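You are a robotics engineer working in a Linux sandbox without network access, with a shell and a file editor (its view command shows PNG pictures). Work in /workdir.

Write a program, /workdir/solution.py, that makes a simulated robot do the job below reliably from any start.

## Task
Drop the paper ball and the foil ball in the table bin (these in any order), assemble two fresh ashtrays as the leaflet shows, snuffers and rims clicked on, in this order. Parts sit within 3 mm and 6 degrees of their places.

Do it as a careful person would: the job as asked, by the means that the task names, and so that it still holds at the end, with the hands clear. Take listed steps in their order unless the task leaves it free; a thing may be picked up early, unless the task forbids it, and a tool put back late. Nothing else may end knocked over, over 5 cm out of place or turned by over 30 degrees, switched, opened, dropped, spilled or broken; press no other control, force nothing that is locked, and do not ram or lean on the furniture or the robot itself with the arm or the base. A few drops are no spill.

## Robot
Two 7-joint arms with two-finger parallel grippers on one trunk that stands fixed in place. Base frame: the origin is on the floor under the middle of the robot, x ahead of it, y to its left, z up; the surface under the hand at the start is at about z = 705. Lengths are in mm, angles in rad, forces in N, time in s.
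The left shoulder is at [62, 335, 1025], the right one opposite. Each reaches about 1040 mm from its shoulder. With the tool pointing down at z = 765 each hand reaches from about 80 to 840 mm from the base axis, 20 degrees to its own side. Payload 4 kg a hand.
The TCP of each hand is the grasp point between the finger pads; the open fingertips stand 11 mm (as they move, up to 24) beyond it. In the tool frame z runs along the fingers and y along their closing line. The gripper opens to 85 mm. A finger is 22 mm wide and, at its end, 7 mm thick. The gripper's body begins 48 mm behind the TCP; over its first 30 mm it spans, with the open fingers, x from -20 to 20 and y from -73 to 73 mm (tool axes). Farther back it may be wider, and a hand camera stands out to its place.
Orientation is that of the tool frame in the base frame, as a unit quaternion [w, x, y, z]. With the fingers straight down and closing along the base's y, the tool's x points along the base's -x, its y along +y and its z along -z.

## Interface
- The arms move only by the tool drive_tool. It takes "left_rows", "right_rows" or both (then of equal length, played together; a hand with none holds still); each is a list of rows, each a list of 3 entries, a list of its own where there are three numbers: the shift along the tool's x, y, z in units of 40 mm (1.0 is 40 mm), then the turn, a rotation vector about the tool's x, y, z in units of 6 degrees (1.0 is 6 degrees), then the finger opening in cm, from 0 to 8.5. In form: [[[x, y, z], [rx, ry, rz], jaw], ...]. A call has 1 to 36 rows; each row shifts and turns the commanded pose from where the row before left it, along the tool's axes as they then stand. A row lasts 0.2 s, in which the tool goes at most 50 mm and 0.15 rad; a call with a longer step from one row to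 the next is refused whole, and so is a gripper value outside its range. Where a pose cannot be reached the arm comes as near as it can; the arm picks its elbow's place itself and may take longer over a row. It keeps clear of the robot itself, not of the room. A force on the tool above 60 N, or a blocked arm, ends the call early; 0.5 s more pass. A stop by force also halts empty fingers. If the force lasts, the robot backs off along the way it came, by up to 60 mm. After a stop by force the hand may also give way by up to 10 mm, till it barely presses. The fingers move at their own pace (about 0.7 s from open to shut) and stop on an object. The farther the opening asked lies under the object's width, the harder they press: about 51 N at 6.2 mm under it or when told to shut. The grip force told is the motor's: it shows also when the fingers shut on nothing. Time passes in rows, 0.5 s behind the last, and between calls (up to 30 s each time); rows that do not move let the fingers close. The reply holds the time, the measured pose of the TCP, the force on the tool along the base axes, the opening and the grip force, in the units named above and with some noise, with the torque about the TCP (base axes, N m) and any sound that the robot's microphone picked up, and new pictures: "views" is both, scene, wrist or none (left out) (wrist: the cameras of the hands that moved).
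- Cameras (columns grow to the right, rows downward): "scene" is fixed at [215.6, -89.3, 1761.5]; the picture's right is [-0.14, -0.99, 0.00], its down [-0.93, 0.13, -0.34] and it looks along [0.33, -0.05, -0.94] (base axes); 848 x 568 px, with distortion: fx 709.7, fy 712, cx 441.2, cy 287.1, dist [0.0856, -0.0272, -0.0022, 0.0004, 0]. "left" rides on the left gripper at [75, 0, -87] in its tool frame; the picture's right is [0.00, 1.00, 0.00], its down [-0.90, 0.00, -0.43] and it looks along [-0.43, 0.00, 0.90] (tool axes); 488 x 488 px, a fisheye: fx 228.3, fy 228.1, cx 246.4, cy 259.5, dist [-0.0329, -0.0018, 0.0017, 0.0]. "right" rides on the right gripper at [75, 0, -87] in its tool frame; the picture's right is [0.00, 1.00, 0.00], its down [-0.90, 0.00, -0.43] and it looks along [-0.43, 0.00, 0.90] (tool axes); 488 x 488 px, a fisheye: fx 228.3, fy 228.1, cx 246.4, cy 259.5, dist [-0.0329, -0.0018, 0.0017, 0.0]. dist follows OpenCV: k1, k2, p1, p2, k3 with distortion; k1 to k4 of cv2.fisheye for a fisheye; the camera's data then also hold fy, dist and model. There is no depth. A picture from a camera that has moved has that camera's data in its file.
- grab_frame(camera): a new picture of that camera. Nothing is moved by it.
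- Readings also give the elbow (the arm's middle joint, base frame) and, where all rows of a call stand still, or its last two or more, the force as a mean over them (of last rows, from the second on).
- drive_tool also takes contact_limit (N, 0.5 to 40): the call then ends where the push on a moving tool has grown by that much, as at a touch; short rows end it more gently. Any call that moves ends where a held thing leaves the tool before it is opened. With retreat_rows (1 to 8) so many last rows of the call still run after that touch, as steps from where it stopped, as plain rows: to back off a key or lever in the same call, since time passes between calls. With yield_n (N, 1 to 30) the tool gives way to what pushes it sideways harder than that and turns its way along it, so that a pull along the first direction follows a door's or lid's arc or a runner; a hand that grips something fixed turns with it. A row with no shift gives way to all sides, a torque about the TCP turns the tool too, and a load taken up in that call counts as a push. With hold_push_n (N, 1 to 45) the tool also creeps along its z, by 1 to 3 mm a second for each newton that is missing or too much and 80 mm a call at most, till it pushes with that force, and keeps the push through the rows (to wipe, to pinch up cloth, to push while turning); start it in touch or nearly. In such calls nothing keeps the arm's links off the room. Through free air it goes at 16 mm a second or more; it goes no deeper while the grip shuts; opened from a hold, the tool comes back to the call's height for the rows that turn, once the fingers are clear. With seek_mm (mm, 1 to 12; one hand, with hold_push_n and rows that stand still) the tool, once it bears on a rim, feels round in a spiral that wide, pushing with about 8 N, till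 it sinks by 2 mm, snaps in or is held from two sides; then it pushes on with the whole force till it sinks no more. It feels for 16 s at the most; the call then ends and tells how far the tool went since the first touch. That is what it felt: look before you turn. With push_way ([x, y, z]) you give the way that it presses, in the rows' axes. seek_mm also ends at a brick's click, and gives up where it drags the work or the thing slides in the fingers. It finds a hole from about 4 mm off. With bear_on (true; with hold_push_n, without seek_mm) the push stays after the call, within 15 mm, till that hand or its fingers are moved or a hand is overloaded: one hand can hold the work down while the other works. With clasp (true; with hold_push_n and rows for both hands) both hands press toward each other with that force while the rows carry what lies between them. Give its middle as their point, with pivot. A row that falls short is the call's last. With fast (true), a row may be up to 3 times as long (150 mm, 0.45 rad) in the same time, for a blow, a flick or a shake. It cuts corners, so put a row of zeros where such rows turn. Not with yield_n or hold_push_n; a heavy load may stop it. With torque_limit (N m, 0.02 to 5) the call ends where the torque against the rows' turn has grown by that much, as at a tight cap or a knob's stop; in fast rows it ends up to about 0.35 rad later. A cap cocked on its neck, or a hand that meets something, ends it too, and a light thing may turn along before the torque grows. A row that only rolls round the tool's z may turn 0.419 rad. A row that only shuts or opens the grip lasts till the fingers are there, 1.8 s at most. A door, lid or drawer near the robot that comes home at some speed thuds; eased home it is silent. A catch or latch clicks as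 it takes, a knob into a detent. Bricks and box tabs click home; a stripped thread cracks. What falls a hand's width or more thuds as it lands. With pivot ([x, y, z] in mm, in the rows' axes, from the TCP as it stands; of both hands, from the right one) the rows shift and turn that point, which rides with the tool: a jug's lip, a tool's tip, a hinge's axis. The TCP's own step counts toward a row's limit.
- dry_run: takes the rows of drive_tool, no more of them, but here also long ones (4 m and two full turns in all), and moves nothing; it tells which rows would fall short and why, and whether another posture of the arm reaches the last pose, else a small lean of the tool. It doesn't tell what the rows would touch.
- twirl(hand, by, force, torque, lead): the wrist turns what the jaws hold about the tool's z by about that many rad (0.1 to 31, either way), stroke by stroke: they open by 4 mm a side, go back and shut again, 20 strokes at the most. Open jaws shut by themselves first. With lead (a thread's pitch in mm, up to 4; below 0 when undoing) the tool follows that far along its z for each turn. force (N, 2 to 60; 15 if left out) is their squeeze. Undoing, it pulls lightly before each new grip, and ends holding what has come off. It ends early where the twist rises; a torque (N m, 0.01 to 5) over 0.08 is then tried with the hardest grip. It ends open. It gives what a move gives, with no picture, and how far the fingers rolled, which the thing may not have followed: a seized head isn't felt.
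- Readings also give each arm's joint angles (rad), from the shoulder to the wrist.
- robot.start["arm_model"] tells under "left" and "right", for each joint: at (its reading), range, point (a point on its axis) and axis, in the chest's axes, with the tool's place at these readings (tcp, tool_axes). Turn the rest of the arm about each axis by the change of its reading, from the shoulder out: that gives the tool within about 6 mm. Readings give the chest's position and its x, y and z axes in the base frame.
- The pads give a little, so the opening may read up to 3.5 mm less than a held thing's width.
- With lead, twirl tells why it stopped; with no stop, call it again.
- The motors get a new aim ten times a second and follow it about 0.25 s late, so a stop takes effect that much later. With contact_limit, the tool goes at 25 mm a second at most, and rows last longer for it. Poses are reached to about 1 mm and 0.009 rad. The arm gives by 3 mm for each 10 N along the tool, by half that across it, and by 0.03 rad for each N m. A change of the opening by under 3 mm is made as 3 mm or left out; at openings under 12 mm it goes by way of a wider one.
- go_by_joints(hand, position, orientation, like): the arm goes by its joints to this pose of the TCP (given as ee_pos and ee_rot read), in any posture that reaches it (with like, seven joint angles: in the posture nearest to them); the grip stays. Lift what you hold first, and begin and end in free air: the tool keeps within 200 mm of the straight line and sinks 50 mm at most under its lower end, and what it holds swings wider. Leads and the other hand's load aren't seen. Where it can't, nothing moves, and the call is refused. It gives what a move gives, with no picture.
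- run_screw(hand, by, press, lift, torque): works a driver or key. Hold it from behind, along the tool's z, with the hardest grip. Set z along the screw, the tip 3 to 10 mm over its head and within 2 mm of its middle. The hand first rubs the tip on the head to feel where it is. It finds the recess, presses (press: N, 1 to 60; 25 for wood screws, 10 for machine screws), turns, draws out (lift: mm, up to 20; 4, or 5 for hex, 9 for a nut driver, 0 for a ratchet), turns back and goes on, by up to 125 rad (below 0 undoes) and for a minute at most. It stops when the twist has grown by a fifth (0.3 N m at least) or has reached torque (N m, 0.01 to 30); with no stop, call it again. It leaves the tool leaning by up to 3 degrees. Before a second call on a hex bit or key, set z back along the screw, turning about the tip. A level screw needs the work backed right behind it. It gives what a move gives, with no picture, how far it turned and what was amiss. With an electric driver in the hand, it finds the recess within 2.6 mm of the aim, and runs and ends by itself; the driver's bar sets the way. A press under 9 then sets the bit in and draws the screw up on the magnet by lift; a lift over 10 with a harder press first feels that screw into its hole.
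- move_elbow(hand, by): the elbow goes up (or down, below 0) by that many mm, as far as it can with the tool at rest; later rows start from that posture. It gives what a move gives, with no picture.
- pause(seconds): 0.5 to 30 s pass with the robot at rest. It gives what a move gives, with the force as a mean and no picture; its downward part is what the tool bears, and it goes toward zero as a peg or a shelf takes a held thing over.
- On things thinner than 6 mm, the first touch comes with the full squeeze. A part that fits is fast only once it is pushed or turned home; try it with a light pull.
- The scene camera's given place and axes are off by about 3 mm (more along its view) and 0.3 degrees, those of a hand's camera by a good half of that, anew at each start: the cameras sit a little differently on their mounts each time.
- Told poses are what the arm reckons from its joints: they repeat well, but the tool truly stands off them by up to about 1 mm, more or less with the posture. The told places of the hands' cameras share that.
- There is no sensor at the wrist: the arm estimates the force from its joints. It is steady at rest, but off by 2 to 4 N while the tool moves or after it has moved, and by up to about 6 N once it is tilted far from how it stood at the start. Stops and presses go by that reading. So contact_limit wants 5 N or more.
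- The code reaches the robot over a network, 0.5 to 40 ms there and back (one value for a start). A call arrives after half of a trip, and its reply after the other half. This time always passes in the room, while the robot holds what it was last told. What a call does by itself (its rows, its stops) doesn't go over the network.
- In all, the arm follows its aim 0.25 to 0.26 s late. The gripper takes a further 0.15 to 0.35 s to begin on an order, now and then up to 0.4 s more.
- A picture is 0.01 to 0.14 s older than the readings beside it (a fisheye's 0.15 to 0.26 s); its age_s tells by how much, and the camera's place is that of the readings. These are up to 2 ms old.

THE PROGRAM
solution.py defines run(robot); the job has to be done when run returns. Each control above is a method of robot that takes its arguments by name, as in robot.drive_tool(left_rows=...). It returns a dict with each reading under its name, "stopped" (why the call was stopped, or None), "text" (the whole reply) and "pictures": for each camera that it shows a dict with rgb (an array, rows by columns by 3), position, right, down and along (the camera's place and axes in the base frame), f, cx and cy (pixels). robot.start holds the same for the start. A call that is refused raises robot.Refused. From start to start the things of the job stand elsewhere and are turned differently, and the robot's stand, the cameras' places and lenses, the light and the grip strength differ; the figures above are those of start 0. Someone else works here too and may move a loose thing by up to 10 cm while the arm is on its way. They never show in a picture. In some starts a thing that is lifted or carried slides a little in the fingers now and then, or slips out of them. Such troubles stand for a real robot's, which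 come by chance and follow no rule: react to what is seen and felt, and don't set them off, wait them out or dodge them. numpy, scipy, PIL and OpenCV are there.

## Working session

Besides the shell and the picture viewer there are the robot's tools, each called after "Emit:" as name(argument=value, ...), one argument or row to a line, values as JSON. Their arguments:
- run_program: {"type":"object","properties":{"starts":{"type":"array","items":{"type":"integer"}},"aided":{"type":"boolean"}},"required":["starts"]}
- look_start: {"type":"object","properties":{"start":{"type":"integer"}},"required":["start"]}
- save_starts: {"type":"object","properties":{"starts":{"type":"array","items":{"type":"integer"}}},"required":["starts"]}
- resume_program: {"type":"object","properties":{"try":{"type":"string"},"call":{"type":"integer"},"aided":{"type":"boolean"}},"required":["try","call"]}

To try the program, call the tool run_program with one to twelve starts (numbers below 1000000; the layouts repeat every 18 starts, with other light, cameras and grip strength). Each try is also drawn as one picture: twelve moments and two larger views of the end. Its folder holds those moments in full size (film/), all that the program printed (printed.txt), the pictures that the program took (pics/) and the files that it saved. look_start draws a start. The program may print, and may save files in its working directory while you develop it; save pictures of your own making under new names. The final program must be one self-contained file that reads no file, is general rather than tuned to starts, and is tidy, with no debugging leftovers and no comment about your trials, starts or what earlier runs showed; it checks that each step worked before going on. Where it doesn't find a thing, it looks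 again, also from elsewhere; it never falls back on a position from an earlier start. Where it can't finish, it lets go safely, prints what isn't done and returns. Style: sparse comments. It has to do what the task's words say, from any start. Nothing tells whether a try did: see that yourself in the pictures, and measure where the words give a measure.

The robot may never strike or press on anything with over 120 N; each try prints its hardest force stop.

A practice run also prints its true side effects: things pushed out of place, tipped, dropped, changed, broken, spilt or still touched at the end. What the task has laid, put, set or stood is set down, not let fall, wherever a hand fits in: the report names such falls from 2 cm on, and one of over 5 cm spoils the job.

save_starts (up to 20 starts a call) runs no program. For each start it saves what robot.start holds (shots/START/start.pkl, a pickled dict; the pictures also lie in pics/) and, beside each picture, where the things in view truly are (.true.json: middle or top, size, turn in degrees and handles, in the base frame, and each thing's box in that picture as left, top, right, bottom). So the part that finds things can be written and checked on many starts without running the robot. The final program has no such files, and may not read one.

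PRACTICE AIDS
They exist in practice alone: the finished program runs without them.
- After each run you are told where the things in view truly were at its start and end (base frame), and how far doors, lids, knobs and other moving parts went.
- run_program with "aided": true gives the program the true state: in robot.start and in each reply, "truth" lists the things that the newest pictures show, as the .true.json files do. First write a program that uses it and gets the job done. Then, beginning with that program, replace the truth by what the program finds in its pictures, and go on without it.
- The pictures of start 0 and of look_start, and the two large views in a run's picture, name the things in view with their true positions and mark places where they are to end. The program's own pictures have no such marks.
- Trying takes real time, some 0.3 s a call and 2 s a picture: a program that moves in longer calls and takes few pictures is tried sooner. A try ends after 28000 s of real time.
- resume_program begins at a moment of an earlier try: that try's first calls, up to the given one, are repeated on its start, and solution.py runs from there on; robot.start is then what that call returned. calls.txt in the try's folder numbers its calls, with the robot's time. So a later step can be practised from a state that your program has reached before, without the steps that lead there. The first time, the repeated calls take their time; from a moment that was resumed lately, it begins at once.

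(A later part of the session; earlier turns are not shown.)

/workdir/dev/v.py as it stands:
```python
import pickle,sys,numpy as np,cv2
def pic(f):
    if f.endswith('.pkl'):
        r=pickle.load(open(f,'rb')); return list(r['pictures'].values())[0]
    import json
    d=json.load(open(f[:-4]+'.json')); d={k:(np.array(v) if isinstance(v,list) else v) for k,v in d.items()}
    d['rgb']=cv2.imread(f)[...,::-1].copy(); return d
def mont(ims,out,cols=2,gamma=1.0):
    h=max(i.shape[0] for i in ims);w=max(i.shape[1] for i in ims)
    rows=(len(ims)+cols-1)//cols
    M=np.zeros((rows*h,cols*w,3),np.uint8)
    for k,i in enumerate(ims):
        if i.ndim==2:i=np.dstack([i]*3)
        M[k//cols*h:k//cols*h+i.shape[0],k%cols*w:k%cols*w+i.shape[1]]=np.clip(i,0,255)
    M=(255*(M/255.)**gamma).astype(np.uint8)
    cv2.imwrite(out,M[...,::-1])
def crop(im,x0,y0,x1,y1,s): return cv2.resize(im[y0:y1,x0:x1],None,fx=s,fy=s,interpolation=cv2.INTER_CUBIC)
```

Emit:
run_program(
  starts=[108,109,110,111,112,113,114,115,116,117,118,119],
  aided=false,
)

```text
start 108: the program ran to its end; ended at 567 s after 410 calls; force stops 0; side effects: none; picture: runs/015_start108/film.png
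truly, at the start (base frame, mm): paper ball middle [677.0, -50.0, 720.0], turned -92.0 degrees; table bin middle [683.0, -288.0, 755.0], turned -87.0 degrees; foil ball middle [643.0, -178.0, 716.0], turned -17.0 degrees; ashtray stand middle [493.0, -90.0, 716.0], turned -81.0 degrees; steel dish middle [436.0, 141.0, 730.0], turned -92.0 degrees; black liner middle [577.0, 154.0, 731.0], turned 0.0 degrees; steel grate middle [558.0, 269.0, 720.0], turned -92.0 degrees; steel dish middle [440.0, -302.0, 730.0], turned -90.0 degrees; black liner middle [558.0, -302.0, 731.0], turned -90.0 degrees; steel grate middle [558.0, -434.0, 720.0], turned -90.0 degrees; brass snuffer middle [515.0, 87.0, 722.0], turned 88.0 degrees; notched rim middle [443.0, 273.0, 720.0], turned 178.0 degrees; brass snuffer middle [517.0, -513.0, 714.0], turned -4.0 degrees; notched rim middle [443.0, -434.0, 720.0], turned 180.0 degrees; green parts board middle [498.0, -368.0, 709.0], turned -90.0 degrees; green parts board middle [496.0, 205.0, 709.0], turned -92.0 degrees
truly, at the end (base frame, mm): paper ball middle [681.0, -267.0, 720.0], turned 175.0 degrees; table bin middle [683.0, -288.0, 755.0], turned -87.0 degrees; foil ball middle [707.0, -276.0, 722.0], turned 82.0 degrees; ashtray stand middle [494.0, -90.0, 716.0], turned -81.0 degrees; steel dish middle [485.0, -35.0, 738.0], turned -122.0 degrees; black liner middle [485.0, -36.0, 743.0], turned -40.0 degrees; steel grate middle [485.0, -36.0, 748.0], turned -81.0 degrees; steel dish middle [503.0, -145.0, 738.0], turned -58.0 degrees; black liner middle [504.0, -145.0, 743.0], turned -31.0 degrees; steel grate middle [504.0, -145.0, 748.0], turned -81.0 degrees; brass snuffer middle [485.0, -36.0, 764.0], turned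 58.0 degrees; notched rim middle [485.0, -35.0, 757.0], turned 158.0 degrees; brass snuffer middle [504.0, -145.0, 764.0], turned -107.0 degrees; notched rim middle [503.0, -145.0, 757.0], turned -81.0 degrees; green parts board middle [496.0, 205.0, 709.0], turned -92.0 degrees; green parts board middle [498.0, -368.0, 709.0], turned -90.0 degrees

start 109: the program ran to its end; ended at 520 s after 387 calls; force stops 0; side effects: none; picture: runs/015_start109/film.png
truly, at the start (base frame, mm): paper ball middle [755.0, -70.0, 720.0], turned -76.0 degrees; table bin middle [726.0, -280.0, 755.0], turned -86.0 degrees; foil ball middle [748.0, -127.0, 720.0], turned 45.0 degrees; ashtray stand middle [581.0, -104.0, 716.0], turned -87.0 degrees; steel dish middle [493.0, 85.0, 730.0], turned -15.0 degrees; black liner middle [608.0, 102.0, 731.0], turned -90.0 degrees; steel grate middle [633.0, 252.0, 720.0], turned 44.0 degrees; steel dish middle [483.0, -297.0, 730.0], turned -91.0 degrees; black liner middle [601.0, -299.0, 731.0], turned -91.0 degrees; steel grate middle [599.0, -431.0, 720.0], turned -91.0 degrees; brass snuffer middle [534.0, 201.0, 722.0], turned -15.0 degrees; notched rim middle [483.0, 292.0, 719.0], turned 174.0 degrees; brass snuffer middle [544.0, -364.0, 722.0], turned 179.0 degrees; notched rim middle [452.0, -430.0, 720.0], turned -158.0 degrees; green parts board middle [548.0, 168.0, 709.0], turned -90.0 degrees; green parts board middle [540.0, -364.0, 709.0], turned -91.0 degrees
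truly, at the end (base frame, mm): paper ball middle [730.0, -279.0, 720.0], turned -157.0 degrees; table bin middle [726.0, -280.0, 755.0], turned -86.0 degrees; foil ball middle [752.0, -262.0, 722.0], turned -39.0 degrees; ashtray stand middle [581.0, -104.0, 716.0], turned -87.0 degrees; steel dish middle [579.0, -49.0, 738.0], turned -47.0 degrees; black liner middle [579.0, -49.0, 743.0], turned -130.0 degrees; steel grate middle [578.0, -49.0, 748.0], turned -87.0 degrees; steel dish middle [585.0, -160.0, 738.0], turned -59.0 degrees; black liner middle [585.0, -160.0, 743.0], turned -50.0 degrees; steel grate middle [585.0, -160.0, 748.0], turned -87.0 degrees; brass snuffer middle [579.0, -49.0, 764.0], turned -63.0 degrees; notched rim middle [579.0, -49.0, 757.0], turned 154.0 degrees; brass snuffer middle [585.0, -160.0, 764.0], turned -140.0 degrees; notched rim middle [585.0, -160.0, 757.0], turned -87.0 degrees; green parts board middle [548.0, 168.0, 709.0], turned -90.0 degrees; green parts board middle [540.0, -364.0, 709.0], turned -91.0 degrees

start 110: the program ran to its end; ended at 633 s after 447 calls; force stops 0; side effects: none; picture: runs/015_start110/film.png
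truly, at the start (base frame, mm): paper ball middle [639.0, 138.0, 720.0], turned -98.0 degrees; table bin middle [629.0, -103.0, 755.0], turned -86.0 degrees; foil ball middle [591.0, 13.0, 716.0], turned -47.0 degrees; ashtray stand middle [480.0, 110.0, 716.0], turned -88.0 degrees; steel dish middle [372.0, 360.0, 730.0], turned 103.0 degrees; black liner middle [565.0, 299.0, 730.0], turned 169.0 degrees; steel grate middle [548.0, 410.0, 720.0], turned 163.0 degrees; steel dish middle [367.0, -92.0, 730.0], turned 54.0 degrees; black liner middle [508.0, -102.0, 731.0], turned -90.0 degrees; steel grate middle [508.0, -234.0, 720.0], turned -90.0 degrees; brass snuffer middle [390.0, 228.0, 714.0], turned 175.0 degrees; notched rim middle [424.0, 483.0, 720.0], turned 169.0 degrees; brass snuffer middle [489.0, -316.0, 714.0], turned 0.0 degrees; notched rim middle [393.0, -234.0, 720.0], turned 180.0 degrees; green parts board middle [448.0, 368.0, 709.0], turned -90.0 degrees; green parts board middle [448.0, -168.0, 709.0], turned -90.0 degrees
truly, at the end (base frame, mm): table bin middle [629.0, -103.0, 755.0], turned -86.0 degrees; foil ball middle [648.0, -104.0, 720.0], turned -17.0 degrees; ashtray stand middle [480.0, 110.0, 716.0], turned -87.0 degrees; steel dish middle [478.0, 165.0, 738.0], turned 44.0 degrees; black liner middle [479.0, 164.0, 743.0], turned 130.0 degrees; steel grate middle [479.0, 165.0, 748.0], turned 94.0 degrees; steel dish middle [484.0, 54.0, 738.0], turned 85.0 degrees; black liner middle [483.0, 54.0, 743.0], turned -41.0 degrees; steel grate middle [483.0, 54.0, 748.0], turned -87.0 degrees; brass snuffer middle [479.0, 164.0, 764.0], turned -114.0 degrees; notched rim middle [478.0, 165.0, 757.0], turned 34.0 degrees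; brass snuffer middle [483.0, 54.0, 764.0], turned -134.0 degrees; notched rim middle [484.0, 54.0, 757.0], turned -88.0 degrees; green parts board middle [448.0, -168.0, 709.0], turned -90.0 degrees; green parts board middle [448.0, 368.0, 709.0], turned -90.0 degrees; ashtray middle [648.0, -297.0, 724.0], turned -166.0 degrees

start 111: the program ran to its end; ended at 510 s after 371 calls; force stops 0; side effects: none; picture: runs/015_start111/film.png
truly, at the start (base frame, mm): paper ball middle [575.0, -94.0, 720.0], turned -90.0 degrees; table bin middle [579.0, -279.0, 755.0], turned -85.0 degrees; foil ball middle [633.0, -186.0, 716.0], turned 102.0 degrees; ashtray stand middle [420.0, -97.0, 716.0], turned 81.0 degrees; steel dish middle [340.0, 102.0, 730.0], turned -90.0 degrees; black liner middle [509.0, 114.0, 731.0], turned 93.0 degrees; steel grate middle [453.0, 267.0, 720.0], turned -8.0 degrees; steel dish middle [313.0, -317.0, 730.0], turned -46.0 degrees; black liner middle [458.0, -302.0, 731.0], turned -90.0 degrees; steel grate middle [458.0, -434.0, 720.0], turned -90.0 degrees; brass snuffer middle [402.0, 168.0, 722.0], turned -180.0 degrees; notched rim middle [343.0, 234.0, 720.0], turned -180.0 degrees; brass snuffer middle [402.0, -368.0, 722.0], turned -180.0 degrees; notched rim middle [321.0, -479.0, 719.0], turned -128.0 degrees; ashtray middle [598.0, -497.0, 724.0], turned -166.0 degrees; paper scrap middle [604.0, -486.0, 715.0], its own corners [[611.0, -466.0, 717.0], [583.0, -483.0, 709.0], [599.0, -504.0, 710.0], [621.0, -488.0, 710.0]], 100% lying open
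truly, at the end (base frame, mm): paper ball middle [573.0, -269.0, 720.0], turned -26.0 degrees; table bin middle [579.0, -279.0, 755.0], turned -85.0 degrees; foil ball middle [591.0, -295.0, 721.0], turned -70.0 degrees; ashtray stand middle [420.0, -97.0, 716.0], turned 81.0 degrees; steel dish middle [430.0, -42.0, 738.0], turned -120.0 degrees; black liner middle [431.0, -42.0, 743.0], turned 42.0 degrees; steel grate middle [430.0, -42.0, 748.0], turned -101.0 degrees; steel dish middle [412.0, -152.0, 738.0], turned -76.0 degrees; black liner middle [412.0, -151.0, 743.0], turned -49.0 degrees; steel grate middle [412.0, -150.0, 748.0], turned -100.0 degrees; brass snuffer middle [431.0, -42.0, 764.0], turned 139.0 degrees; notched rim middle [430.0, -42.0, 757.0], turned 140.0 degrees; brass snuffer middle [412.0, -151.0, 764.0], turned -139.0 degrees; notched rim middle [412.0, -152.0, 757.0], turned 20.0 degrees; green parts board middle [398.0, -368.0, 709.0], turned -90.0 degrees; green parts board middle [398.0, 168.0, 709.0], turned -90.0 degrees

start 112: the program ran to its end; ended at 492 s after 357 calls; force stops 0; side effects: none; picture: runs/015_start112/film.png
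truly, at the start (base frame, mm): paper ball middle [744.0, 41.0, 720.0], turned -90.0 degrees; table bin middle [732.0, -162.0, 755.0], turned -91.0 degrees; foil ball middle [739.0, -30.0, 720.0], turned 25.0 degrees; ashtray stand middle [581.0, 8.0, 716.0], turned -93.0 degrees; steel dish middle [478.0, 212.0, 730.0], turned -90.0 degrees; black liner middle [624.0, 201.0, 731.0], turned -160.0 degrees; steel grate middle [648.0, 354.0, 719.0], turned -69.0 degrees; steel dish middle [490.0, -202.0, 730.0], turned -90.0 degrees; black liner middle [608.0, -202.0, 731.0], turned -90.0 degrees; steel grate middle [597.0, -390.0, 720.0], turned 85.0 degrees; brass snuffer middle [540.0, 278.0, 722.0], turned 180.0 degrees; notched rim middle [481.0, 344.0, 720.0], turned 180.0 degrees; brass snuffer middle [552.0, -268.0, 722.0], turned 180.0 degrees; notched rim middle [469.0, -372.0, 719.0], turned -180.0 degrees; green parts board middle [548.0, -268.0, 709.0], turned -90.0 degrees; green parts board middle [536.0, 278.0, 709.0], turned -90.0 degrees
truly, at the end (base frame, mm): paper ball middle [729.0, -154.0, 720.0], turned -117.0 degrees; table bin middle [732.0, -162.0, 755.0], turned -91.0 degrees; foil ball middle [736.0, -127.0, 722.0], turned -167.0 degrees; ashtray stand middle [582.0, 8.0, 716.0], turned -93.0 degrees; steel dish middle [585.0, 63.0, 738.0], turned -139.0 degrees; black liner middle [586.0, 63.0, 743.0], turned 149.0 degrees; steel grate middle [586.0, 63.0, 748.0], turned -94.0 degrees; steel dish middle [580.0, -47.0, 738.0], turned -50.0 degrees; black liner middle [580.0, -48.0, 743.0], turned -40.0 degrees; steel grate middle [581.0, -48.0, 748.0], turned 87.0 degrees; brass snuffer middle [586.0, 63.0, 764.0], turned 130.0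 degrees; notched rim middle [585.0, 63.0, 757.0], turned 148.0 degrees; brass snuffer middle [580.0, -48.0, 764.0], turned -130.0 degrees; notched rim middle [580.0, -47.0, 757.0], turned -92.0 degrees; green parts board middle [536.0, 278.0, 709.0], turned -90.0 degrees; green parts board middle [548.0, -268.0, 709.0], turned -90.0 degrees

start 113: the program ran to its end; ended at 546 s after 398 calls; force stops 0; side effects: none; picture: runs/015_start113/film.png
truly, at the start (base frame, mm): paper ball middle [742.0, -91.0, 720.0], turned -90.0 degrees; table bin middle [734.0, -298.0, 755.0], turned -88.0 degrees; foil ball middle [756.0, -136.0, 720.0], turned 127.0 degrees; ashtray stand middle [573.0, -100.0, 716.0], turned -90.0 degrees; steel dish middle [490.0, 102.0, 730.0], turned -90.0 degrees; black liner middle [641.0, 121.0, 731.0], turned 162.0 degrees; steel grate middle [608.0, 290.0, 720.0], turned -5.0 degrees; steel dish middle [493.0, -315.0, 730.0], turned 20.0 degrees; black liner middle [617.0, -271.0, 731.0], turned 86.0 degrees; steel grate middle [608.0, -434.0, 720.0], turned -90.0 degrees; brass snuffer middle [461.0, 174.0, 722.0], turned -117.0 degrees; notched rim middle [489.0, 263.0, 720.0], turned -160.0 degrees; brass snuffer middle [633.0, -358.0, 722.0], turned -22.0 degrees; notched rim middle [462.0, -496.0, 718.0], turned -123.0 degrees; green parts board middle [548.0, 168.0, 709.0], turned -90.0 degrees; green parts board middle [548.0, -368.0, 709.0], turned -90.0 degrees
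truly, at the end (base frame, mm): paper ball middle [753.0, -293.0, 721.0], turned -174.0 degrees; table bin middle [734.0, -298.0, 755.0], turned -88.0 degrees; foil ball middle [756.0, -324.0, 721.0], turned -68.0 degrees; ashtray stand middle [573.0, -100.0, 716.0], turned -90.0 degrees; steel dish middle [573.0, -45.0, 738.0], turned -121.0 degrees; black liner middle [573.0, -45.0, 743.0], turned 120.0 degrees; steel grate middle [573.0, -45.0, 748.0], turned -89.0 degrees; steel dish middle [574.0, -157.0, 738.0], turned 51.0 degrees; black liner middle [575.0, -158.0, 743.0], turned 127.0 degrees; steel grate middle [575.0, -157.0, 748.0], turned -89.0 degrees; brass snuffer middle [573.0, -45.0, 764.0], turned -158.0 degrees; notched rim middle [573.0, -45.0, 757.0], turned 151.0 degrees; brass snuffer middle [575.0, -158.0, 764.0], turned 20.0 degrees; notched rim middle [574.0, -157.0, 757.0], turned -87.0 degrees; green parts board middle [548.0, 168.0, 709.0], turned -90.0 degrees; green parts board middle [548.0, -368.0, 709.0], turned -90.0 degrees

start 114: the program ran to its end; ended at 505 s after 371 calls; force stops 0; side effects: none; picture: runs/015_start114/film.png
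truly, at the start (base frame, mm): paper ball middle [639.0, 35.0, 720.0], turned -97.0 degrees; table bin middle [638.0, -185.0, 755.0], turned -90.0 degrees; foil ball middle [576.0, -89.0, 716.0], turned -28.0 degrees; ashtray stand middle [448.0, 16.0, 716.0], turned -97.0 degrees; steel dish middle [395.0, 215.0, 730.0], turned -87.0 degrees; black liner middle [512.0, 220.0, 731.0], turned -87.0 degrees; steel grate middle [509.0, 393.0, 720.0], turned -63.0 degrees; steel dish middle [358.0, -186.0, 730.0], turned 99.0 degrees; black liner middle [508.0, -202.0, 731.0], turned -90.0 degrees; steel grate middle [508.0, -334.0, 720.0], turned -90.0 degrees; brass snuffer middle [376.0, 282.0, 722.0], turned -80.0 degrees; notched rim middle [388.0, 389.0, 720.0], turned -7.0 degrees; brass snuffer middle [368.0, -296.0, 722.0], turned 2.0 degrees; notched rim middle [392.0, -387.0, 720.0], turned 156.0 degrees; green parts board middle [448.0, -268.0, 709.0], turned -90.0 degrees; paper scrap middle [654.0, -387.0, 715.0], its own corners [[661.0, -367.0, 717.0], [633.0, -383.0, 709.0], [648.0, -404.0, 710.0], [671.0, -388.0, 710.0]], 100% lying open
truly, at the end (base frame, mm): paper ball middle [652.0, -188.0, 721.0], turned -134.0 degrees; table bin middle [638.0, -185.0, 755.0], turned -90.0 degrees; foil ball middle [624.0, -204.0, 720.0], turned -113.0 degrees; ashtray stand middle [448.0, 16.0, 716.0], turned -97.0 degrees; steel dish middle [456.0, 71.0, 738.0], turned -126.0 degrees; black liner middle [455.0, 71.0, 743.0], turned -147.0 degrees; steel grate middle [455.0, 71.0, 748.0], turned -97.0 degrees; steel dish middle [442.0, -39.0, 738.0], turned 101.0 degrees; black liner middle [442.0, -39.0, 743.0], turned -39.0 degrees; steel grate middle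 [442.0, -39.0, 748.0], turned -97.0 degrees; brass snuffer middle [455.0, 71.0, 764.0], turned -150.0 degrees; notched rim middle [456.0, 71.0, 757.0], turned -99.0 degrees; brass snuffer middle [442.0, -39.0, 764.0], turned 32.0 degrees; notched rim middle [442.0, -39.0, 757.0], turned 145.0 degrees; green parts board middle [448.0, -268.0, 709.0], turned -90.0 degrees; green parts board middle [449.0, 283.0, 709.0], turned -87.0 degrees

start 115: the program ran to its end; ended at 631 s after 457 calls; force stops 0; side effects: none; picture: runs/015_start115/film.png
truly, at the start (base frame, mm): paper ball middle [753.0, -66.0, 720.0], turned -90.0 degrees; table bin middle [730.0, -255.0, 755.0], turned -91.0 degrees; foil ball middle [697.0, -42.0, 716.0], turned 22.0 degrees; ashtray stand middle [570.0, -54.0, 716.0], turned -90.0 degrees; steel dish middle [490.0, 152.0, 730.0], turned -90.0 degrees; black liner middle [646.0, 134.0, 731.0], turned 19.0 degrees; steel grate middle [644.0, 273.0, 720.0], turned -87.0 degrees; steel dish middle [490.0, -252.0, 730.0], turned -90.0 degrees; black liner middle [608.0, -252.0, 731.0], turned -90.0 degrees; steel grate middle [608.0, -384.0, 720.0], turned -90.0 degrees; brass snuffer middle [602.0, 364.0, 714.0], turned 177.0 degrees; notched rim middle [469.0, 316.0, 719.0], turned -51.0 degrees; brass snuffer middle [552.0, -318.0, 722.0], turned 180.0 degrees; notched rim middle [465.0, -411.0, 720.0], turned -139.0 degrees; green parts board middle [548.0, -318.0, 709.0], turned -90.0 degrees; green parts board middle [548.0, 218.0, 709.0], turned -90.0 degrees
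truly, at the end (base frame, mm): table bin middle [730.0, -255.0, 755.0], turned -91.0 degrees; ashtray stand middle [569.0, -55.0, 716.0], turned -90.0 degrees; steel dish middle [569.0, 1.0, 738.0], turned -128.0 degrees; black liner middle [569.0, 1.0, 743.0], turned -19.0 degrees; steel grate middle [569.0, 0.0, 748.0], turned -87.0 degrees; steel dish middle [570.0, -111.0, 738.0], turned -59.0 degrees; black liner middle [571.0, -111.0, 743.0], turned -40.0 degrees; steel grate middle [571.0, -111.0, 748.0], turned -89.0 degrees; brass snuffer middle [569.0, 1.0, 764.0], turned -47.0 degrees; notched rim middle [569.0, 1.0, 757.0], turned -86.0 degrees; brass snuffer middle [571.0, -111.0, 764.0], turned -130.0 degrees; notched rim middle [570.0, -111.0, 757.0], turned -91.0 degrees; green parts board middle [548.0, 218.0, 709.0], turned -90.0 degrees; green parts board middle [548.0, -318.0, 709.0], turned -90.0 degrees; ashtray middle [748.0, -447.0, 724.0], turned -166.0 degrees; sponge middle [750.0, 430.0, 721.0]

start 116: the program ran to its end; ended at 544 s after 395 calls; force stops 0; side effects: none; picture: runs/015_start116/film.png
truly, at the start (base frame, mm): paper ball middle [530.0, -96.0, 720.0], turned -91.0 degrees; table bin middle [588.0, -285.0, 755.0], turned -90.0 degrees; foil ball middle [506.0, -161.0, 720.0], turned -104.0 degrees; ashtray stand middle [379.0, -99.0, 716.0], turned -91.0 degrees; steel dish middle [340.0, 102.0, 730.0], turned -90.0 degrees; black liner middle [458.0, 102.0, 731.0], turned -90.0 degrees; steel grate middle [489.0, 213.0, 720.0], turned -143.0 degrees; steel dish middle [335.0, -285.0, 730.0], turned -15.0 degrees; black liner middle [458.0, -302.0, 731.0], turned -90.0 degrees;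 steel grate middle [458.0, -434.0, 720.0], turned -90.0 degrees; brass snuffer middle [402.0, 168.0, 722.0], turned 180.0 degrees; notched rim middle [343.0, 234.0, 720.0], turned 180.0 degrees; brass snuffer middle [402.0, -368.0, 722.0], turned -180.0 degrees; notched rim middle [343.0, -434.0, 720.0], turned 180.0 degrees; green parts board middle [398.0, -368.0, 709.0], turned -90.0 degrees; ashtray middle [598.0, -497.0, 724.0], turned -166.0 degrees
truly, at the end (base frame, mm): paper ball middle [579.0, -265.0, 721.0], turned -157.0 degrees; table bin middle [588.0, -285.0, 755.0], turned -90.0 degrees; foil ball middle [590.0, -306.0, 720.0], turned -2.0 degrees; ashtray stand middle [379.0, -99.0, 716.0], turned -91.0 degrees; steel dish middle [381.0, -44.0, 738.0], turned -119.0 degrees; black liner middle [380.0, -44.0, 743.0], turned -130.0 degrees; steel grate middle [381.0, -44.0, 748.0], turned 89.0 degrees; steel dish middle [378.0, -154.0, 738.0], turned 54.0 degrees; black liner middle [379.0, -155.0, 743.0], turned -40.0 degrees; steel grate middle [379.0, -155.0, 748.0], turned -91.0 degrees; brass snuffer middle [380.0, -44.0, 764.0], turned 139.0 degrees; notched rim middle [381.0, -44.0, 757.0], turned 148.0 degrees; brass snuffer middle [379.0, -155.0, 764.0], turned -139.0 degrees; notched rim middle [378.0, -154.0, 757.0], turned -91.0 degrees; green parts board middle [398.0, -368.0, 709.0], turned -90.0 degrees; green parts board middle [398.0, 168.0, 709.0], turned -90.0 degrees

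start 117: the program ran to its end; ended at 472 s after 351 calls; force stops 0; side effects: none; picture: runs/015_start117/film.png
truly, at the start (base frame, mm): paper ball middle [723.0, -37.0, 720.0], turned -79.0 degrees; table bin middle [738.0, -235.0, 755.0], turned -90.0 degrees; foil ball middle [718.0, -93.0, 720.0], turned 50.0 degrees; ashtray stand middle [572.0, -44.0, 716.0], turned -94.0 degrees; steel dish middle [482.0, 148.0, 730.0], turned -89.0 degrees; black liner middle [618.0, 166.0, 731.0], turned 18.0 degrees; steel grate middle [650.0, 314.0, 719.0], turned -37.0 degrees; steel dish middle [490.0, -252.0, 730.0], turned -90.0 degrees; black liner middle [624.0, -226.0, 731.0], turned -79.0 degrees; steel grate middle [608.0, -384.0, 720.0], turned -90.0 degrees; brass snuffer middle [492.0, 221.0, 722.0], turned -100.0 degrees; notched rim middle [483.0, 319.0, 720.0], turned -81.0 degrees; brass snuffer middle [626.0, -301.0, 722.0], turned 150.0 degrees; notched rim middle [493.0, -384.0, 720.0], turned 180.0 degrees; green parts board middle [548.0, -318.0, 709.0], turned -90.0 degrees; green parts board middle [539.0, 215.0, 709.0], turned -89.0 degrees
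truly, at the end (base frame, mm): paper ball middle [738.0, -248.0, 721.0], turned -83.0 degrees; table bin middle [738.0, -235.0, 755.0], turned -90.0 degrees; foil ball middle [709.0, -252.0, 720.0], turned 129.0 degrees; ashtray stand middle [573.0, -44.0, 716.0], turned -94.0 degrees; black liner middle [578.0, 10.0, 743.0], turned -32.0 degrees; steel grate middle [578.0, 10.0, 748.0], turned -94.0 degrees; steel dish middle [570.0, -100.0, 738.0], turned -59.0 degrees; black liner middle [571.0, -100.0, 743.0], turned -29.0 degrees; steel grate middle [571.0, -100.0, 748.0], turned -93.0 degrees; brass snuffer middle [578.0, 10.0, 764.0], turned -152.0 degrees; notched rim middle [577.0, 11.0, 757.0], turned -93.0 degrees; brass snuffer middle [571.0, -100.0, 764.0], turned -172.0 degrees; notched rim middle [570.0, -100.0, 757.0], turned -92.0 degrees; green parts board middle [548.0, -318.0, 709.0], turned -90.0 degrees; green parts board middle [539.0, 215.0, 709.0], turned -89.0 degrees; ashtray middle [748.0, -447.0, 724.0], turned -166.0 degrees

start 118: the program ran to its end; ended at 563 s after 407 calls; force stops 0; side effects: none; picture: runs/015_start118/film.png
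truly, at the start (base frame, mm): paper ball middle [738.0, 88.0, 720.0], turned -71.0 degrees; table bin middle [727.0, -145.0, 755.0], turned -90.0 degrees; foil ball middle [674.0, -41.0, 716.0], turned -80.0 degrees; ashtray stand middle [529.0, 44.0, 716.0], turned 52.0 degrees; steel dish middle [454.0, 265.0, 730.0], turned 95.0 degrees; black liner middle [604.0, 256.0, 731.0], turned -94.0 degrees; steel grate middle [614.0, 388.0, 720.0], turned -94.0 degrees; steel dish middle [490.0, -152.0, 730.0], turned -90.0 degrees; black liner middle [608.0, -152.0, 731.0], turned -90.0 degrees; steel grate middle [608.0, -284.0, 720.0], turned -90.0 degrees; brass snuffer middle [632.0, 468.0, 714.0], turned 0.0 degrees; notched rim middle [475.0, 433.0, 719.0], turned 109.0 degrees; brass snuffer middle [490.0, -230.0, 722.0], turned -38.0 degrees; notched rim middle [476.0, -312.0, 720.0], turned 103.0 degrees; green parts board middle [548.0, -218.0, 709.0], turned -90.0 degrees; paper scrap middle [754.0, -337.0, 715.0], its own corners [[761.0, -317.0, 717.0], [733.0, -333.0, 709.0], [748.0, -355.0, 710.0], [771.0, -338.0, 710.0]], 100% lying open
truly, at the end (base frame, mm): paper ball middle [715.0, -175.0, 723.0], turned 168.0 degrees; table bin middle [727.0, -145.0, 755.0], turned -90.0 degrees; foil ball middle [731.0, -128.0, 720.0], turned 51.0 degrees; ashtray stand middle [530.0, 43.0, 716.0], turned 52.0 degrees; steel dish middle [565.0, 87.0, 738.0], turned 34.0 degrees; black liner middle [565.0, 86.0, 743.0], turned -155.0 degrees; steel grate middle [565.0, 86.0, 748.0], turned -128.0 degrees; steel dish middle [496.0, -1.0, 738.0], turned -80.0 degrees; black liner middle [497.0, 0.0, 743.0], turned -58.0 degrees; steel grate middle [497.0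, -1.0, 748.0], turned -128.0 degrees; brass snuffer middle [565.0, 86.0, 764.0], turned -150.0 degrees; notched rim middle [565.0, 87.0, 757.0], turned -8.0 degrees; brass snuffer middle [497.0, 0.0, 764.0], turned -30.0 degrees; notched rim middle [496.0, -1.0, 757.0], turned 114.0 degrees; green parts board middle [549.0, 327.0, 709.0], turned -94.0 degrees; green parts board middle [548.0, -218.0, 709.0], turned -90.0 degrees

start 119: the program ran to its end; ended at 591 s after 429 calls; force stops 0; side effects: none; picture: runs/015_start119/film.png
truly, at the start (base frame, mm): paper ball middle [676.0, 68.0, 720.0], turned -94.0 degrees; table bin middle [680.0, -143.0, 755.0], turned -95.0 degrees; foil ball middle [707.0, 12.0, 720.0], turned -109.0 degrees; ashtray stand middle [514.0, 44.0, 716.0], turned -85.0 degrees; steel dish middle [426.0, 229.0, 730.0], turned -13.0 degrees; black liner middle [590.0, 321.0, 731.0], turned 75.0 degrees; steel grate middle [558.0, 447.0, 719.0], turned 113.0 degrees; steel dish middle [440.0, -152.0, 730.0], turned -90.0 degrees; black liner middle [558.0, -152.0, 731.0], turned -90.0 degrees; steel grate middle [558.0, -284.0, 720.0], turned -90.0 degrees; brass snuffer middle [565.0, 170.0, 714.0], turned 160.0 degrees; notched rim middle [416.0, 441.0, 718.0], turned 120.0 degrees; brass snuffer middle [502.0, -218.0, 722.0], turned 180.0 degrees; notched rim middle [412.0, -293.0, 720.0], turned -116.0 degrees; green parts board middle [498.0, -218.0, 709.0], turned -90.0 degrees; green parts board middle [498.0, 318.0, 709.0], turned -90.0 degrees
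truly, at the end (base frame, mm): paper ball middle [673.0, -128.0, 718.0], turned -174.0 degrees; table bin middle [680.0, -143.0, 755.0], turned -95.0 degrees; ashtray stand middle [514.0, 44.0, 716.0], turned -85.0 degrees; steel dish middle [510.0, 99.0, 738.0], turned -43.0 degrees; black liner middle [511.0, 99.0, 743.0], turned 24.0 degrees; steel grate middle [510.0, 99.0, 748.0], turned 97.0 degrees; steel dish middle [519.0, -11.0, 738.0], turned 32.0 degrees; black liner middle [519.0, -10.0, 743.0], turned -52.0 degrees; steel grate middle [519.0, -10.0, 748.0], turned -86.0 degrees; brass snuffer middle [511.0, 99.0, 764.0], turned -6.0 degrees; notched rim middle [510.0, 99.0, 757.0], turned 35.0 degrees; brass snuffer middle [519.0, -10.0, 764.0], turned -131.0 degrees; notched rim middle [519.0, -11.0, 757.0], turned -86.0 degrees; green parts board middle [498.0, 318.0, 709.0], turned -90.0 degrees; green parts board middle [498.0, -218.0, 709.0], turned -90.0 degrees; ashtray middle [698.0, -347.0, 724.0], turned -166.0 degrees
```

```bash
cd /workdir/dev; ls ../runs/015_start115 ../runs/015_start115/film; ls ../runs/015_start115/pics | wc -l; cat ../runs/015_start1*/printed.txt | head; cat > binview.py <<'E'
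import json,glob,sys,numpy as np,cv2
from v import mont
def binview(run,xy):
    best=None
    for f in sorted(glob.glob(f'../runs/{run}/pics/*_right.json')):
        d=json.load(open(f));p=np.array(d['position'])
        if np.hypot(*(p[:2]-xy))<30: best=f,d
    f,d=best;im=cv2.imread(f[:-5]+'.png')[...,::-1]
    q=np.array([d['right'],d['down'],d['along']])@(np.array([*xy,730])-d['position']);r=np.hypot(*q[:2]);t=np.arctan2(r,q[2])
    c=np.array([d['cx'],d['cy']])+228*t*q[:2]/r;k=1.3
    im=cv2.warpAffine(np.ascontiguousarray(im),np.array([[k,0,150-k*c[0]],[0,k,150-k*c[1]]]),(300,300))
    return ((im/255.)**.6*255).astype(np.uint8)
if __name__=='__main__':
    a=sys.argv[1:];mont([binview(a[i],np.array([float(a[i+1]),float(a[i+2])])) for i in range(0,len(a),3)],'../view/b.png',4)
E
python3 binview.py 015_start110 629 -103 015_start115 730 -255 015_start119 680 -143 && echo ok
```

```text
../runs/015_start115:
calls.txt
film
film.png
pics
printed.txt
solution.py

../runs/015_start115/film:
00_0s.png
01_26s.png
02_65s.png
03_89s.png
04_115s.png
05_147s.png
06_207s.png
07_256s.png
08_320s.png
09_395s.png
10_548s.png
11_631s.png
152
ok
```

View /workdir/runs/015_start118/film.png

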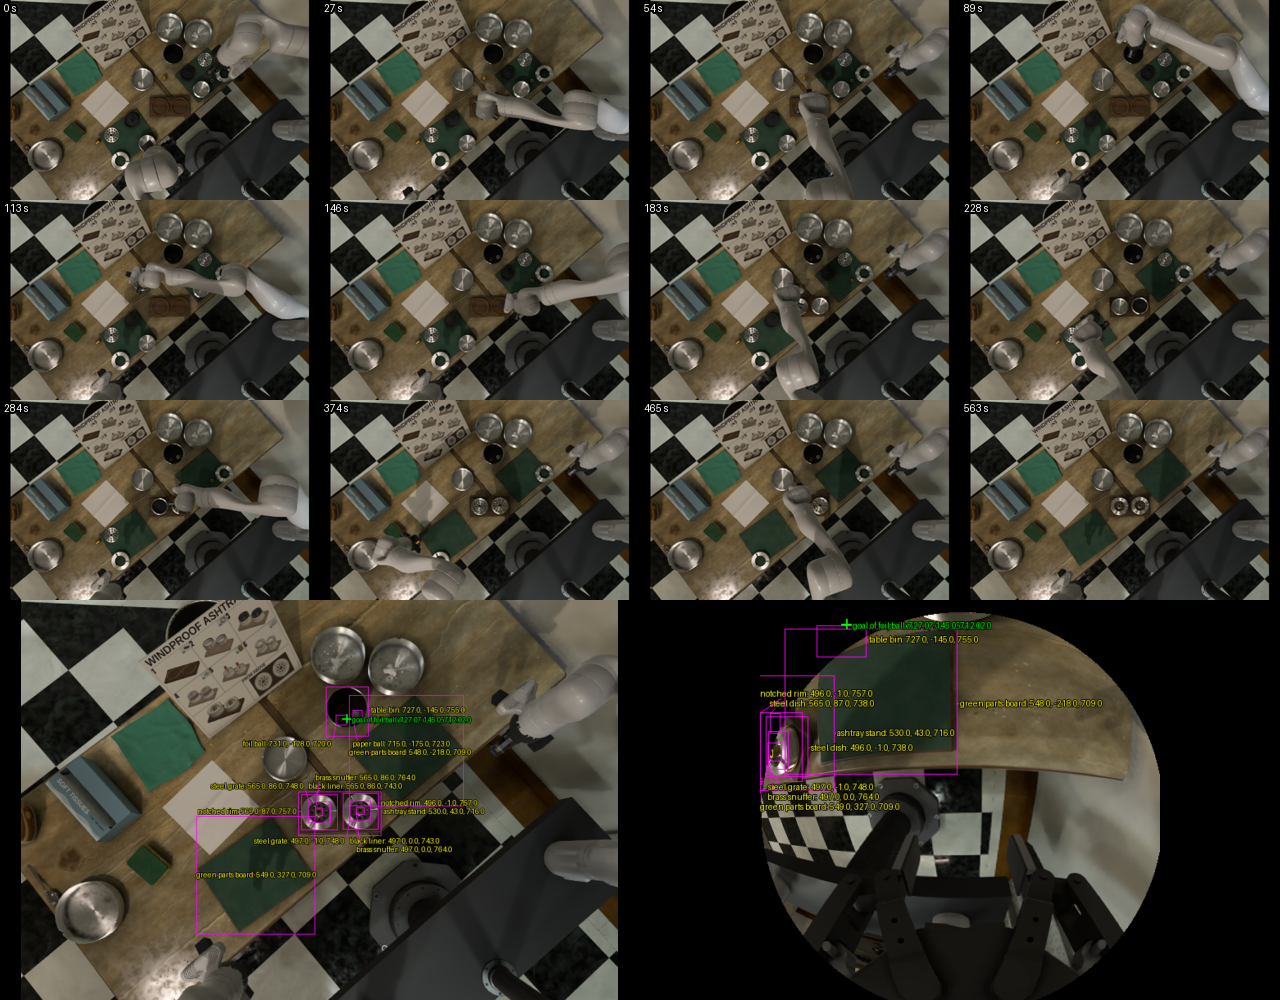

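View /workdir/view/b.png

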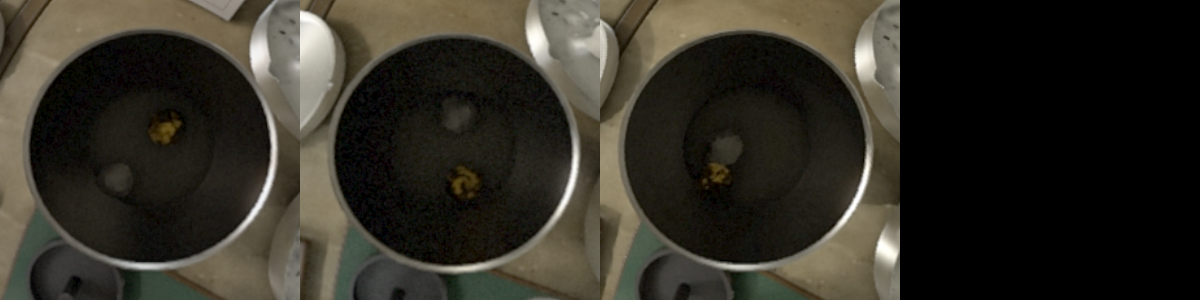

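```bash
cd /workdir; ls view | head -80; head -c 1500 runs/015_start115/calls.txt; grep -c hold_push runs/015_start1*/calls.txt; grep -i -c "snap\|click" runs/015_start1*/calls.txt
```

```text
a.png
b.png
leaf.png
m0.png
m1.png
m2.png
1 6.6 s go_by_joints
2 14.0 s go_by_joints
3 17.1 s drive_tool
4 17.8 s drive_tool
5 17.8 s grab_frame
6 20.5 s drive_tool
7 21.2 s drive_tool
8 21.2 s grab_frame
9 25.0 s drive_tool
10 25.7 s drive_tool
11 25.7 s grab_frame
12 29.7 s drive_tool
13 30.4 s drive_tool
14 30.4 s grab_frame
15 34.4 s drive_tool
16 35.1 s drive_tool
17 35.1 s grab_frame
18 39.9 s drive_tool
19 40.6 s drive_tool
20 40.6 s grab_frame
21 42.9 s drive_tool
22 47.9 s drive_tool
23 48.6 s drive_tool
24 49.4 s drive_tool
25 49.4 s grab_frame
26 53.3 s drive_tool
27 54.0 s drive_tool
28 54.0 s grab_frame
29 58.0 s drive_tool
30 58.7 s drive_tool
31 58.7 s grab_frame
32 62.1 s drive_tool
33 62.8 s drive_tool
34 62.8 s grab_frame
35 65.2 s drive_tool
36 68.0 s drive_tool
37 68.7 s drive_tool
38 68.8 s grab_frame
39 71.5 s drive_tool
40 72.2 s drive_tool
41 72.2 s grab_frame
42 76.2 s drive_tool
43 77.7 s drive_tool
44 77.7 s grab_frame
45 79.5 s drive_tool
46 82.8 s drive_tool
47 85.0 s drive_tool
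48 85.9 s drive_tool
49 88.9 s drive_tool
50 89.6 s drive_tool
51 89.6 s grab_frame
52 91.8 s drive_tool
53 93.5 s drive_tool
54 94.4 s drive_tool
55 97.4 s drive_tool
56 98.9 s drive_tool
57 98.9 s grab_frame
58 100.3 s drive_tool
59 101.0 s drive_tool
60 101.0 s grab_frame
61 103.7 s drive_tool
62 104.4 s drive_tool
63 104.4 s grab_frame
64 108.2 s drive_tool
65 109.0 s drive_tool
66 109.7 s drive_tool
67 109.7 s grab_frame
68 111.4 s drive_tool
69 114.7 s drive_tool
70 116.4 s drive_tool
71 118.0 s drive_tool
7runs/015_start108/calls.txt:0
runs/015_start109/calls.txt:0
runs/015_start110/calls.txt:0
runs/015_start111/calls.txt:0
runs/015_start112/calls.txt:0
runs/015_start113/calls.txt:0
runs/015_start114/calls.txt:0
runs/015_start115/calls.txt:0
runs/015_start116/calls.txt:0
runs/015_start117/calls.txt:0
runs/015_start118/calls.txt:0
runs/015_start119/calls.txt:0
runs/015_start108/calls.txt:0
runs/015_start109/calls.txt:0
runs/015_start110/calls.txt:0
runs/015_start111/calls.txt:0
runs/015_start112/calls.txt:0
runs/015_start113/calls.txt:0
runs/015_start114/calls.txt:0
runs/015_start115/calls.txt:0
runs/015_start116/calls.txt:0
runs/015_start117/calls.txt:0
runs/015_start118/calls.txt:0
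runs/015_start119/calls.txt:0
```

View /workdir/view/leaf.png

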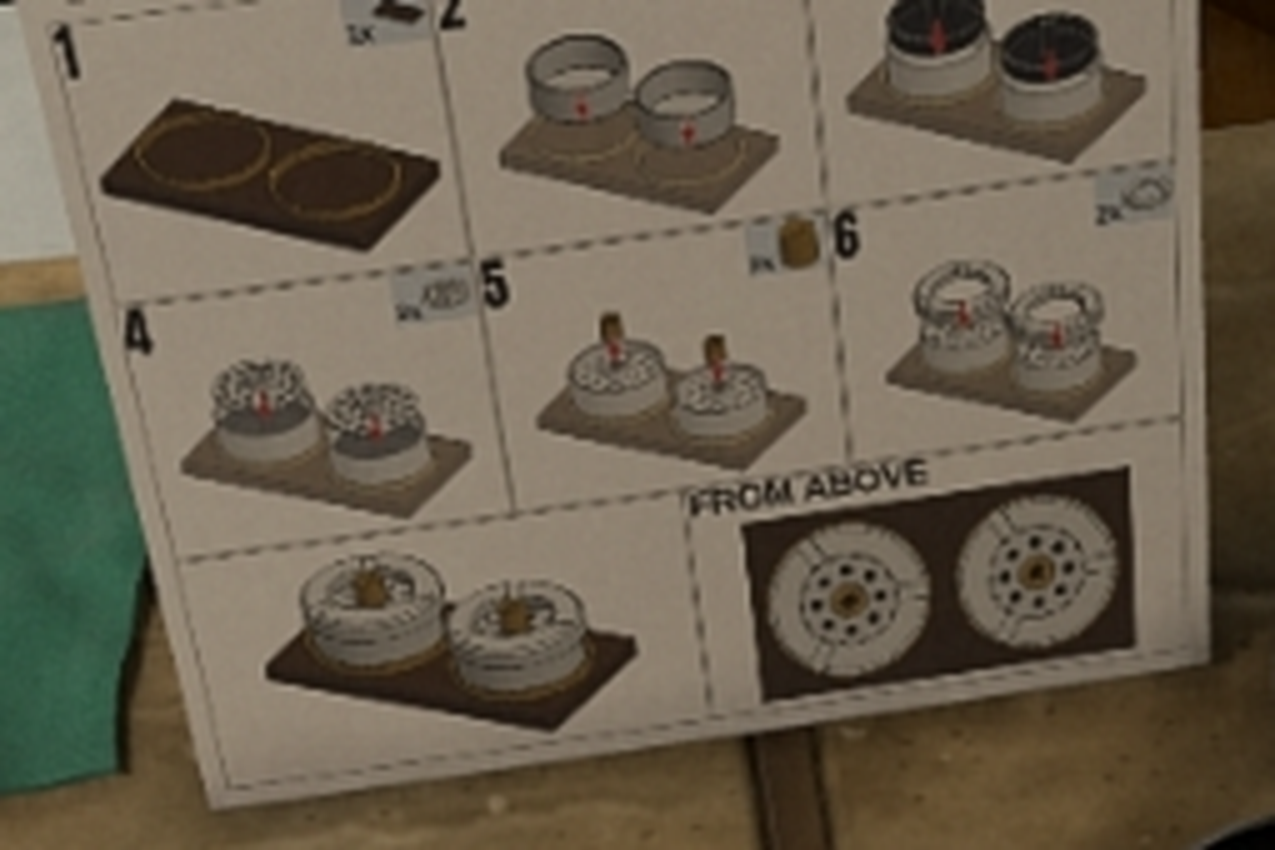

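```bash
cd /workdir/runs; for s in 64 71; do echo == $s; grep -n -B4 -A6 INJECT 014_start$s/log.txt | tail -12 | cut -c1-190; done; echo; grep -n "STOP\|MISHAP" 014_start57/log.txt | cut -c1-200 | tail -22; grep -l "slipped out" 0{07,08,09,10,11}_start*/log.txt | wc -l; ls -d 0{07,08,09,10,11}_start* | wc -l; grep "slipped out" 0{07,08,09,10,11}_start*/log.txt
```

```text
== 64
--
175- 383.7 c282 measured grate [ 608.7 -284.6  720. ] tilt 0.0 sc 1.00 yaw -90.0 ERR [ 0.7 -0.6 -0. ] true tilt 0 yaw -90.0
176- 388.9 c286  feel False [ 608.6 -284.5  740.5] left [-0.1  0.1 -0.8] F [-1.8  0.7  0.9] None
177- 390.6 c287  grip 12.0 22.0 47.0
178- 391.4 c288  choose place_part cost 66.4 [496.1  -2.7 768.9] [ -0.    0.    0.  -37.9]
179: 391.4 c288 INJECT ('right', 'grate') 11 16
180- 395.0 c289 HEARD thud, thud {}
181- 396.5 c290 MISHAP the grate slipped out
182- 403.5 c295  look 55 locate right [430.7  49.4 893.1] yaw 30 twist -0.33 [ 0.6  0.7 -0.3  1.8  0.3  0.7 -0.6]
183- 406.2 c298  look 56 locate right [451.9 101.1 958.3] yaw 40 twist -0.17 [ 0.6  0.7 -0.4  1.5  0.3  1.  -0.4]
184- 409.4 c301  look 57 locate right [451.3 -48.7 958.1] yaw 40 twist 0.07 [ 0.3  0.5 -0.4  1.9  0.3  0.8 -0.2]
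185- 413.0 c304  look 58 locate right [571.2 101.8 958.6] yaw 40 twist -0.01 [ 0.5  0.9 -0.4  1.2  0.3  1.2 -0.2]
== 71
--
98- 221.8 c150  look 34 pick_part left [554.9 168.6 903.8] yaw -10 twist 0.18 [ 0.4  0.6  0.1  1.8 -0.1  0.7 -0.1]
99- 221.8 c150 measured dish [473.5 140.1 730. ] tilt 0.0 sc 0.95 ERR [-0.5 -0.9 -0. ] true tilt 0 yaw 86.0
100- 227.0 c154  feel False [481.5 181.2 754.9] left [ 0.7 -0.   0.2] F [ 0.1 -1.4 -2.6] None
101- 228.5 c155  grip 0.0 4.1 41.5
102: 229.2 c156 INJECT ('left', 'dish') 5 8
103- 231.9 c157 HEARD thud {}
104- 233.4 c158 MISHAP the dish slipped out
105- 239.2 c163  look 35 locate left [415.4  48.1 891.9] yaw -50 twist -0.22 [ 0.5  0.6 -0.1  2.1  0.1  0.5  0.1]
106- 241.8 c166  look 36 locate left [425.1  45.3 956.9] yaw -50 twist -0.23 [ 0.5  0.4 -0.2  2.   0.1  0.8  0.2]
107- 244.8 c169  look 37 locate left [544.7  44.4 957.7] yaw -40 twist -0.18 [ 0.4  0.6 -0.1  1.6  0.1  0.9  0.1]
108- 248.3 c172  look 38 locate left [424.5 194.2 956.6] yaw -30 twist -0.19 [ 0.3  0.3 -0.1  2.2  0.   0.7  0.2]

141: 305.4 c231 MISHAP the liner slipped out
183: 393.1 c296 MISHAP the grate slipped out
192: 412.8 c313 MISHAP the grate is not where it was seen
199: 431.0 c324 MISHAP a pose is out of reach
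206: 448.1 c335 MISHAP a pose is out of reach
212: 458.4 c343 MISHAP the grate is not where it was seen
219: 472.1 c354 MISHAP a pose is out of reach
244: 581.0 c431 MISHAP a pose is out of reach
245: 584.7 c434 STOP stopped in row 3 (right hand): the arm was blocked; the commanded pose is now the measured one
246: 584.7 c434 MISHAP a move was stopped
247: 588.2 c437 STOP stopped in row 3 (right hand): the arm was blocked (hand on the other arm); the commanded pose is now the measured one
248: 588.2 c437 MISHAP a move was stopped
260: 619.9 c465 MISHAP a pose is out of reach
266: 631.2 c473 MISHAP the grate is not where it was seen
273: 645.2 c486 MISHAP a pose is out of reach
281: 662.8 c500 MISHAP the grate is not where it was seen
288: 678.2 c512 MISHAP a pose is out of reach
295: 694.8 c523 MISHAP a pose is out of reach
301: 706.2 c531 MISHAP the grate is not where it was seen
305: 720.0 c539 MISHAP a pose is out of reach
331: 833.7 c619 MISHAP a pose is out of reach
347: 880.4 c657 MISHAP the grate is not where it was seen
5
32
009_start36/log.txt: 530.6 c346 MISHAP the snuffer slipped out
009_start44/log.txt: 280.3 c201 MISHAP the foil ball slipped out
010_start41/log.txt: 126.4 c85 MISHAP the snuffer slipped out
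010_start41/log.txt: 126.4 c85 EXP left 1.5 10 the snuffer slipped out
010_start41/log.txt: 322.9 c239 MISHAP the snuffer slipped out
010_start41/log.txt: 322.9 c239 EXP right 4 10 the snuffer slipped out
011_start44/log.txt: 403.4 c282 MISHAP the snuffer slipped out
011_start44/log.txt: 457.9 c320 MISHAP the lying snuffer slipped out
011_start52/log.txt: 478.6 c339 MISHAP the rim slipped out
011_start52/log.txt: 499.0 c357 MISHAP the rim slipped out
```

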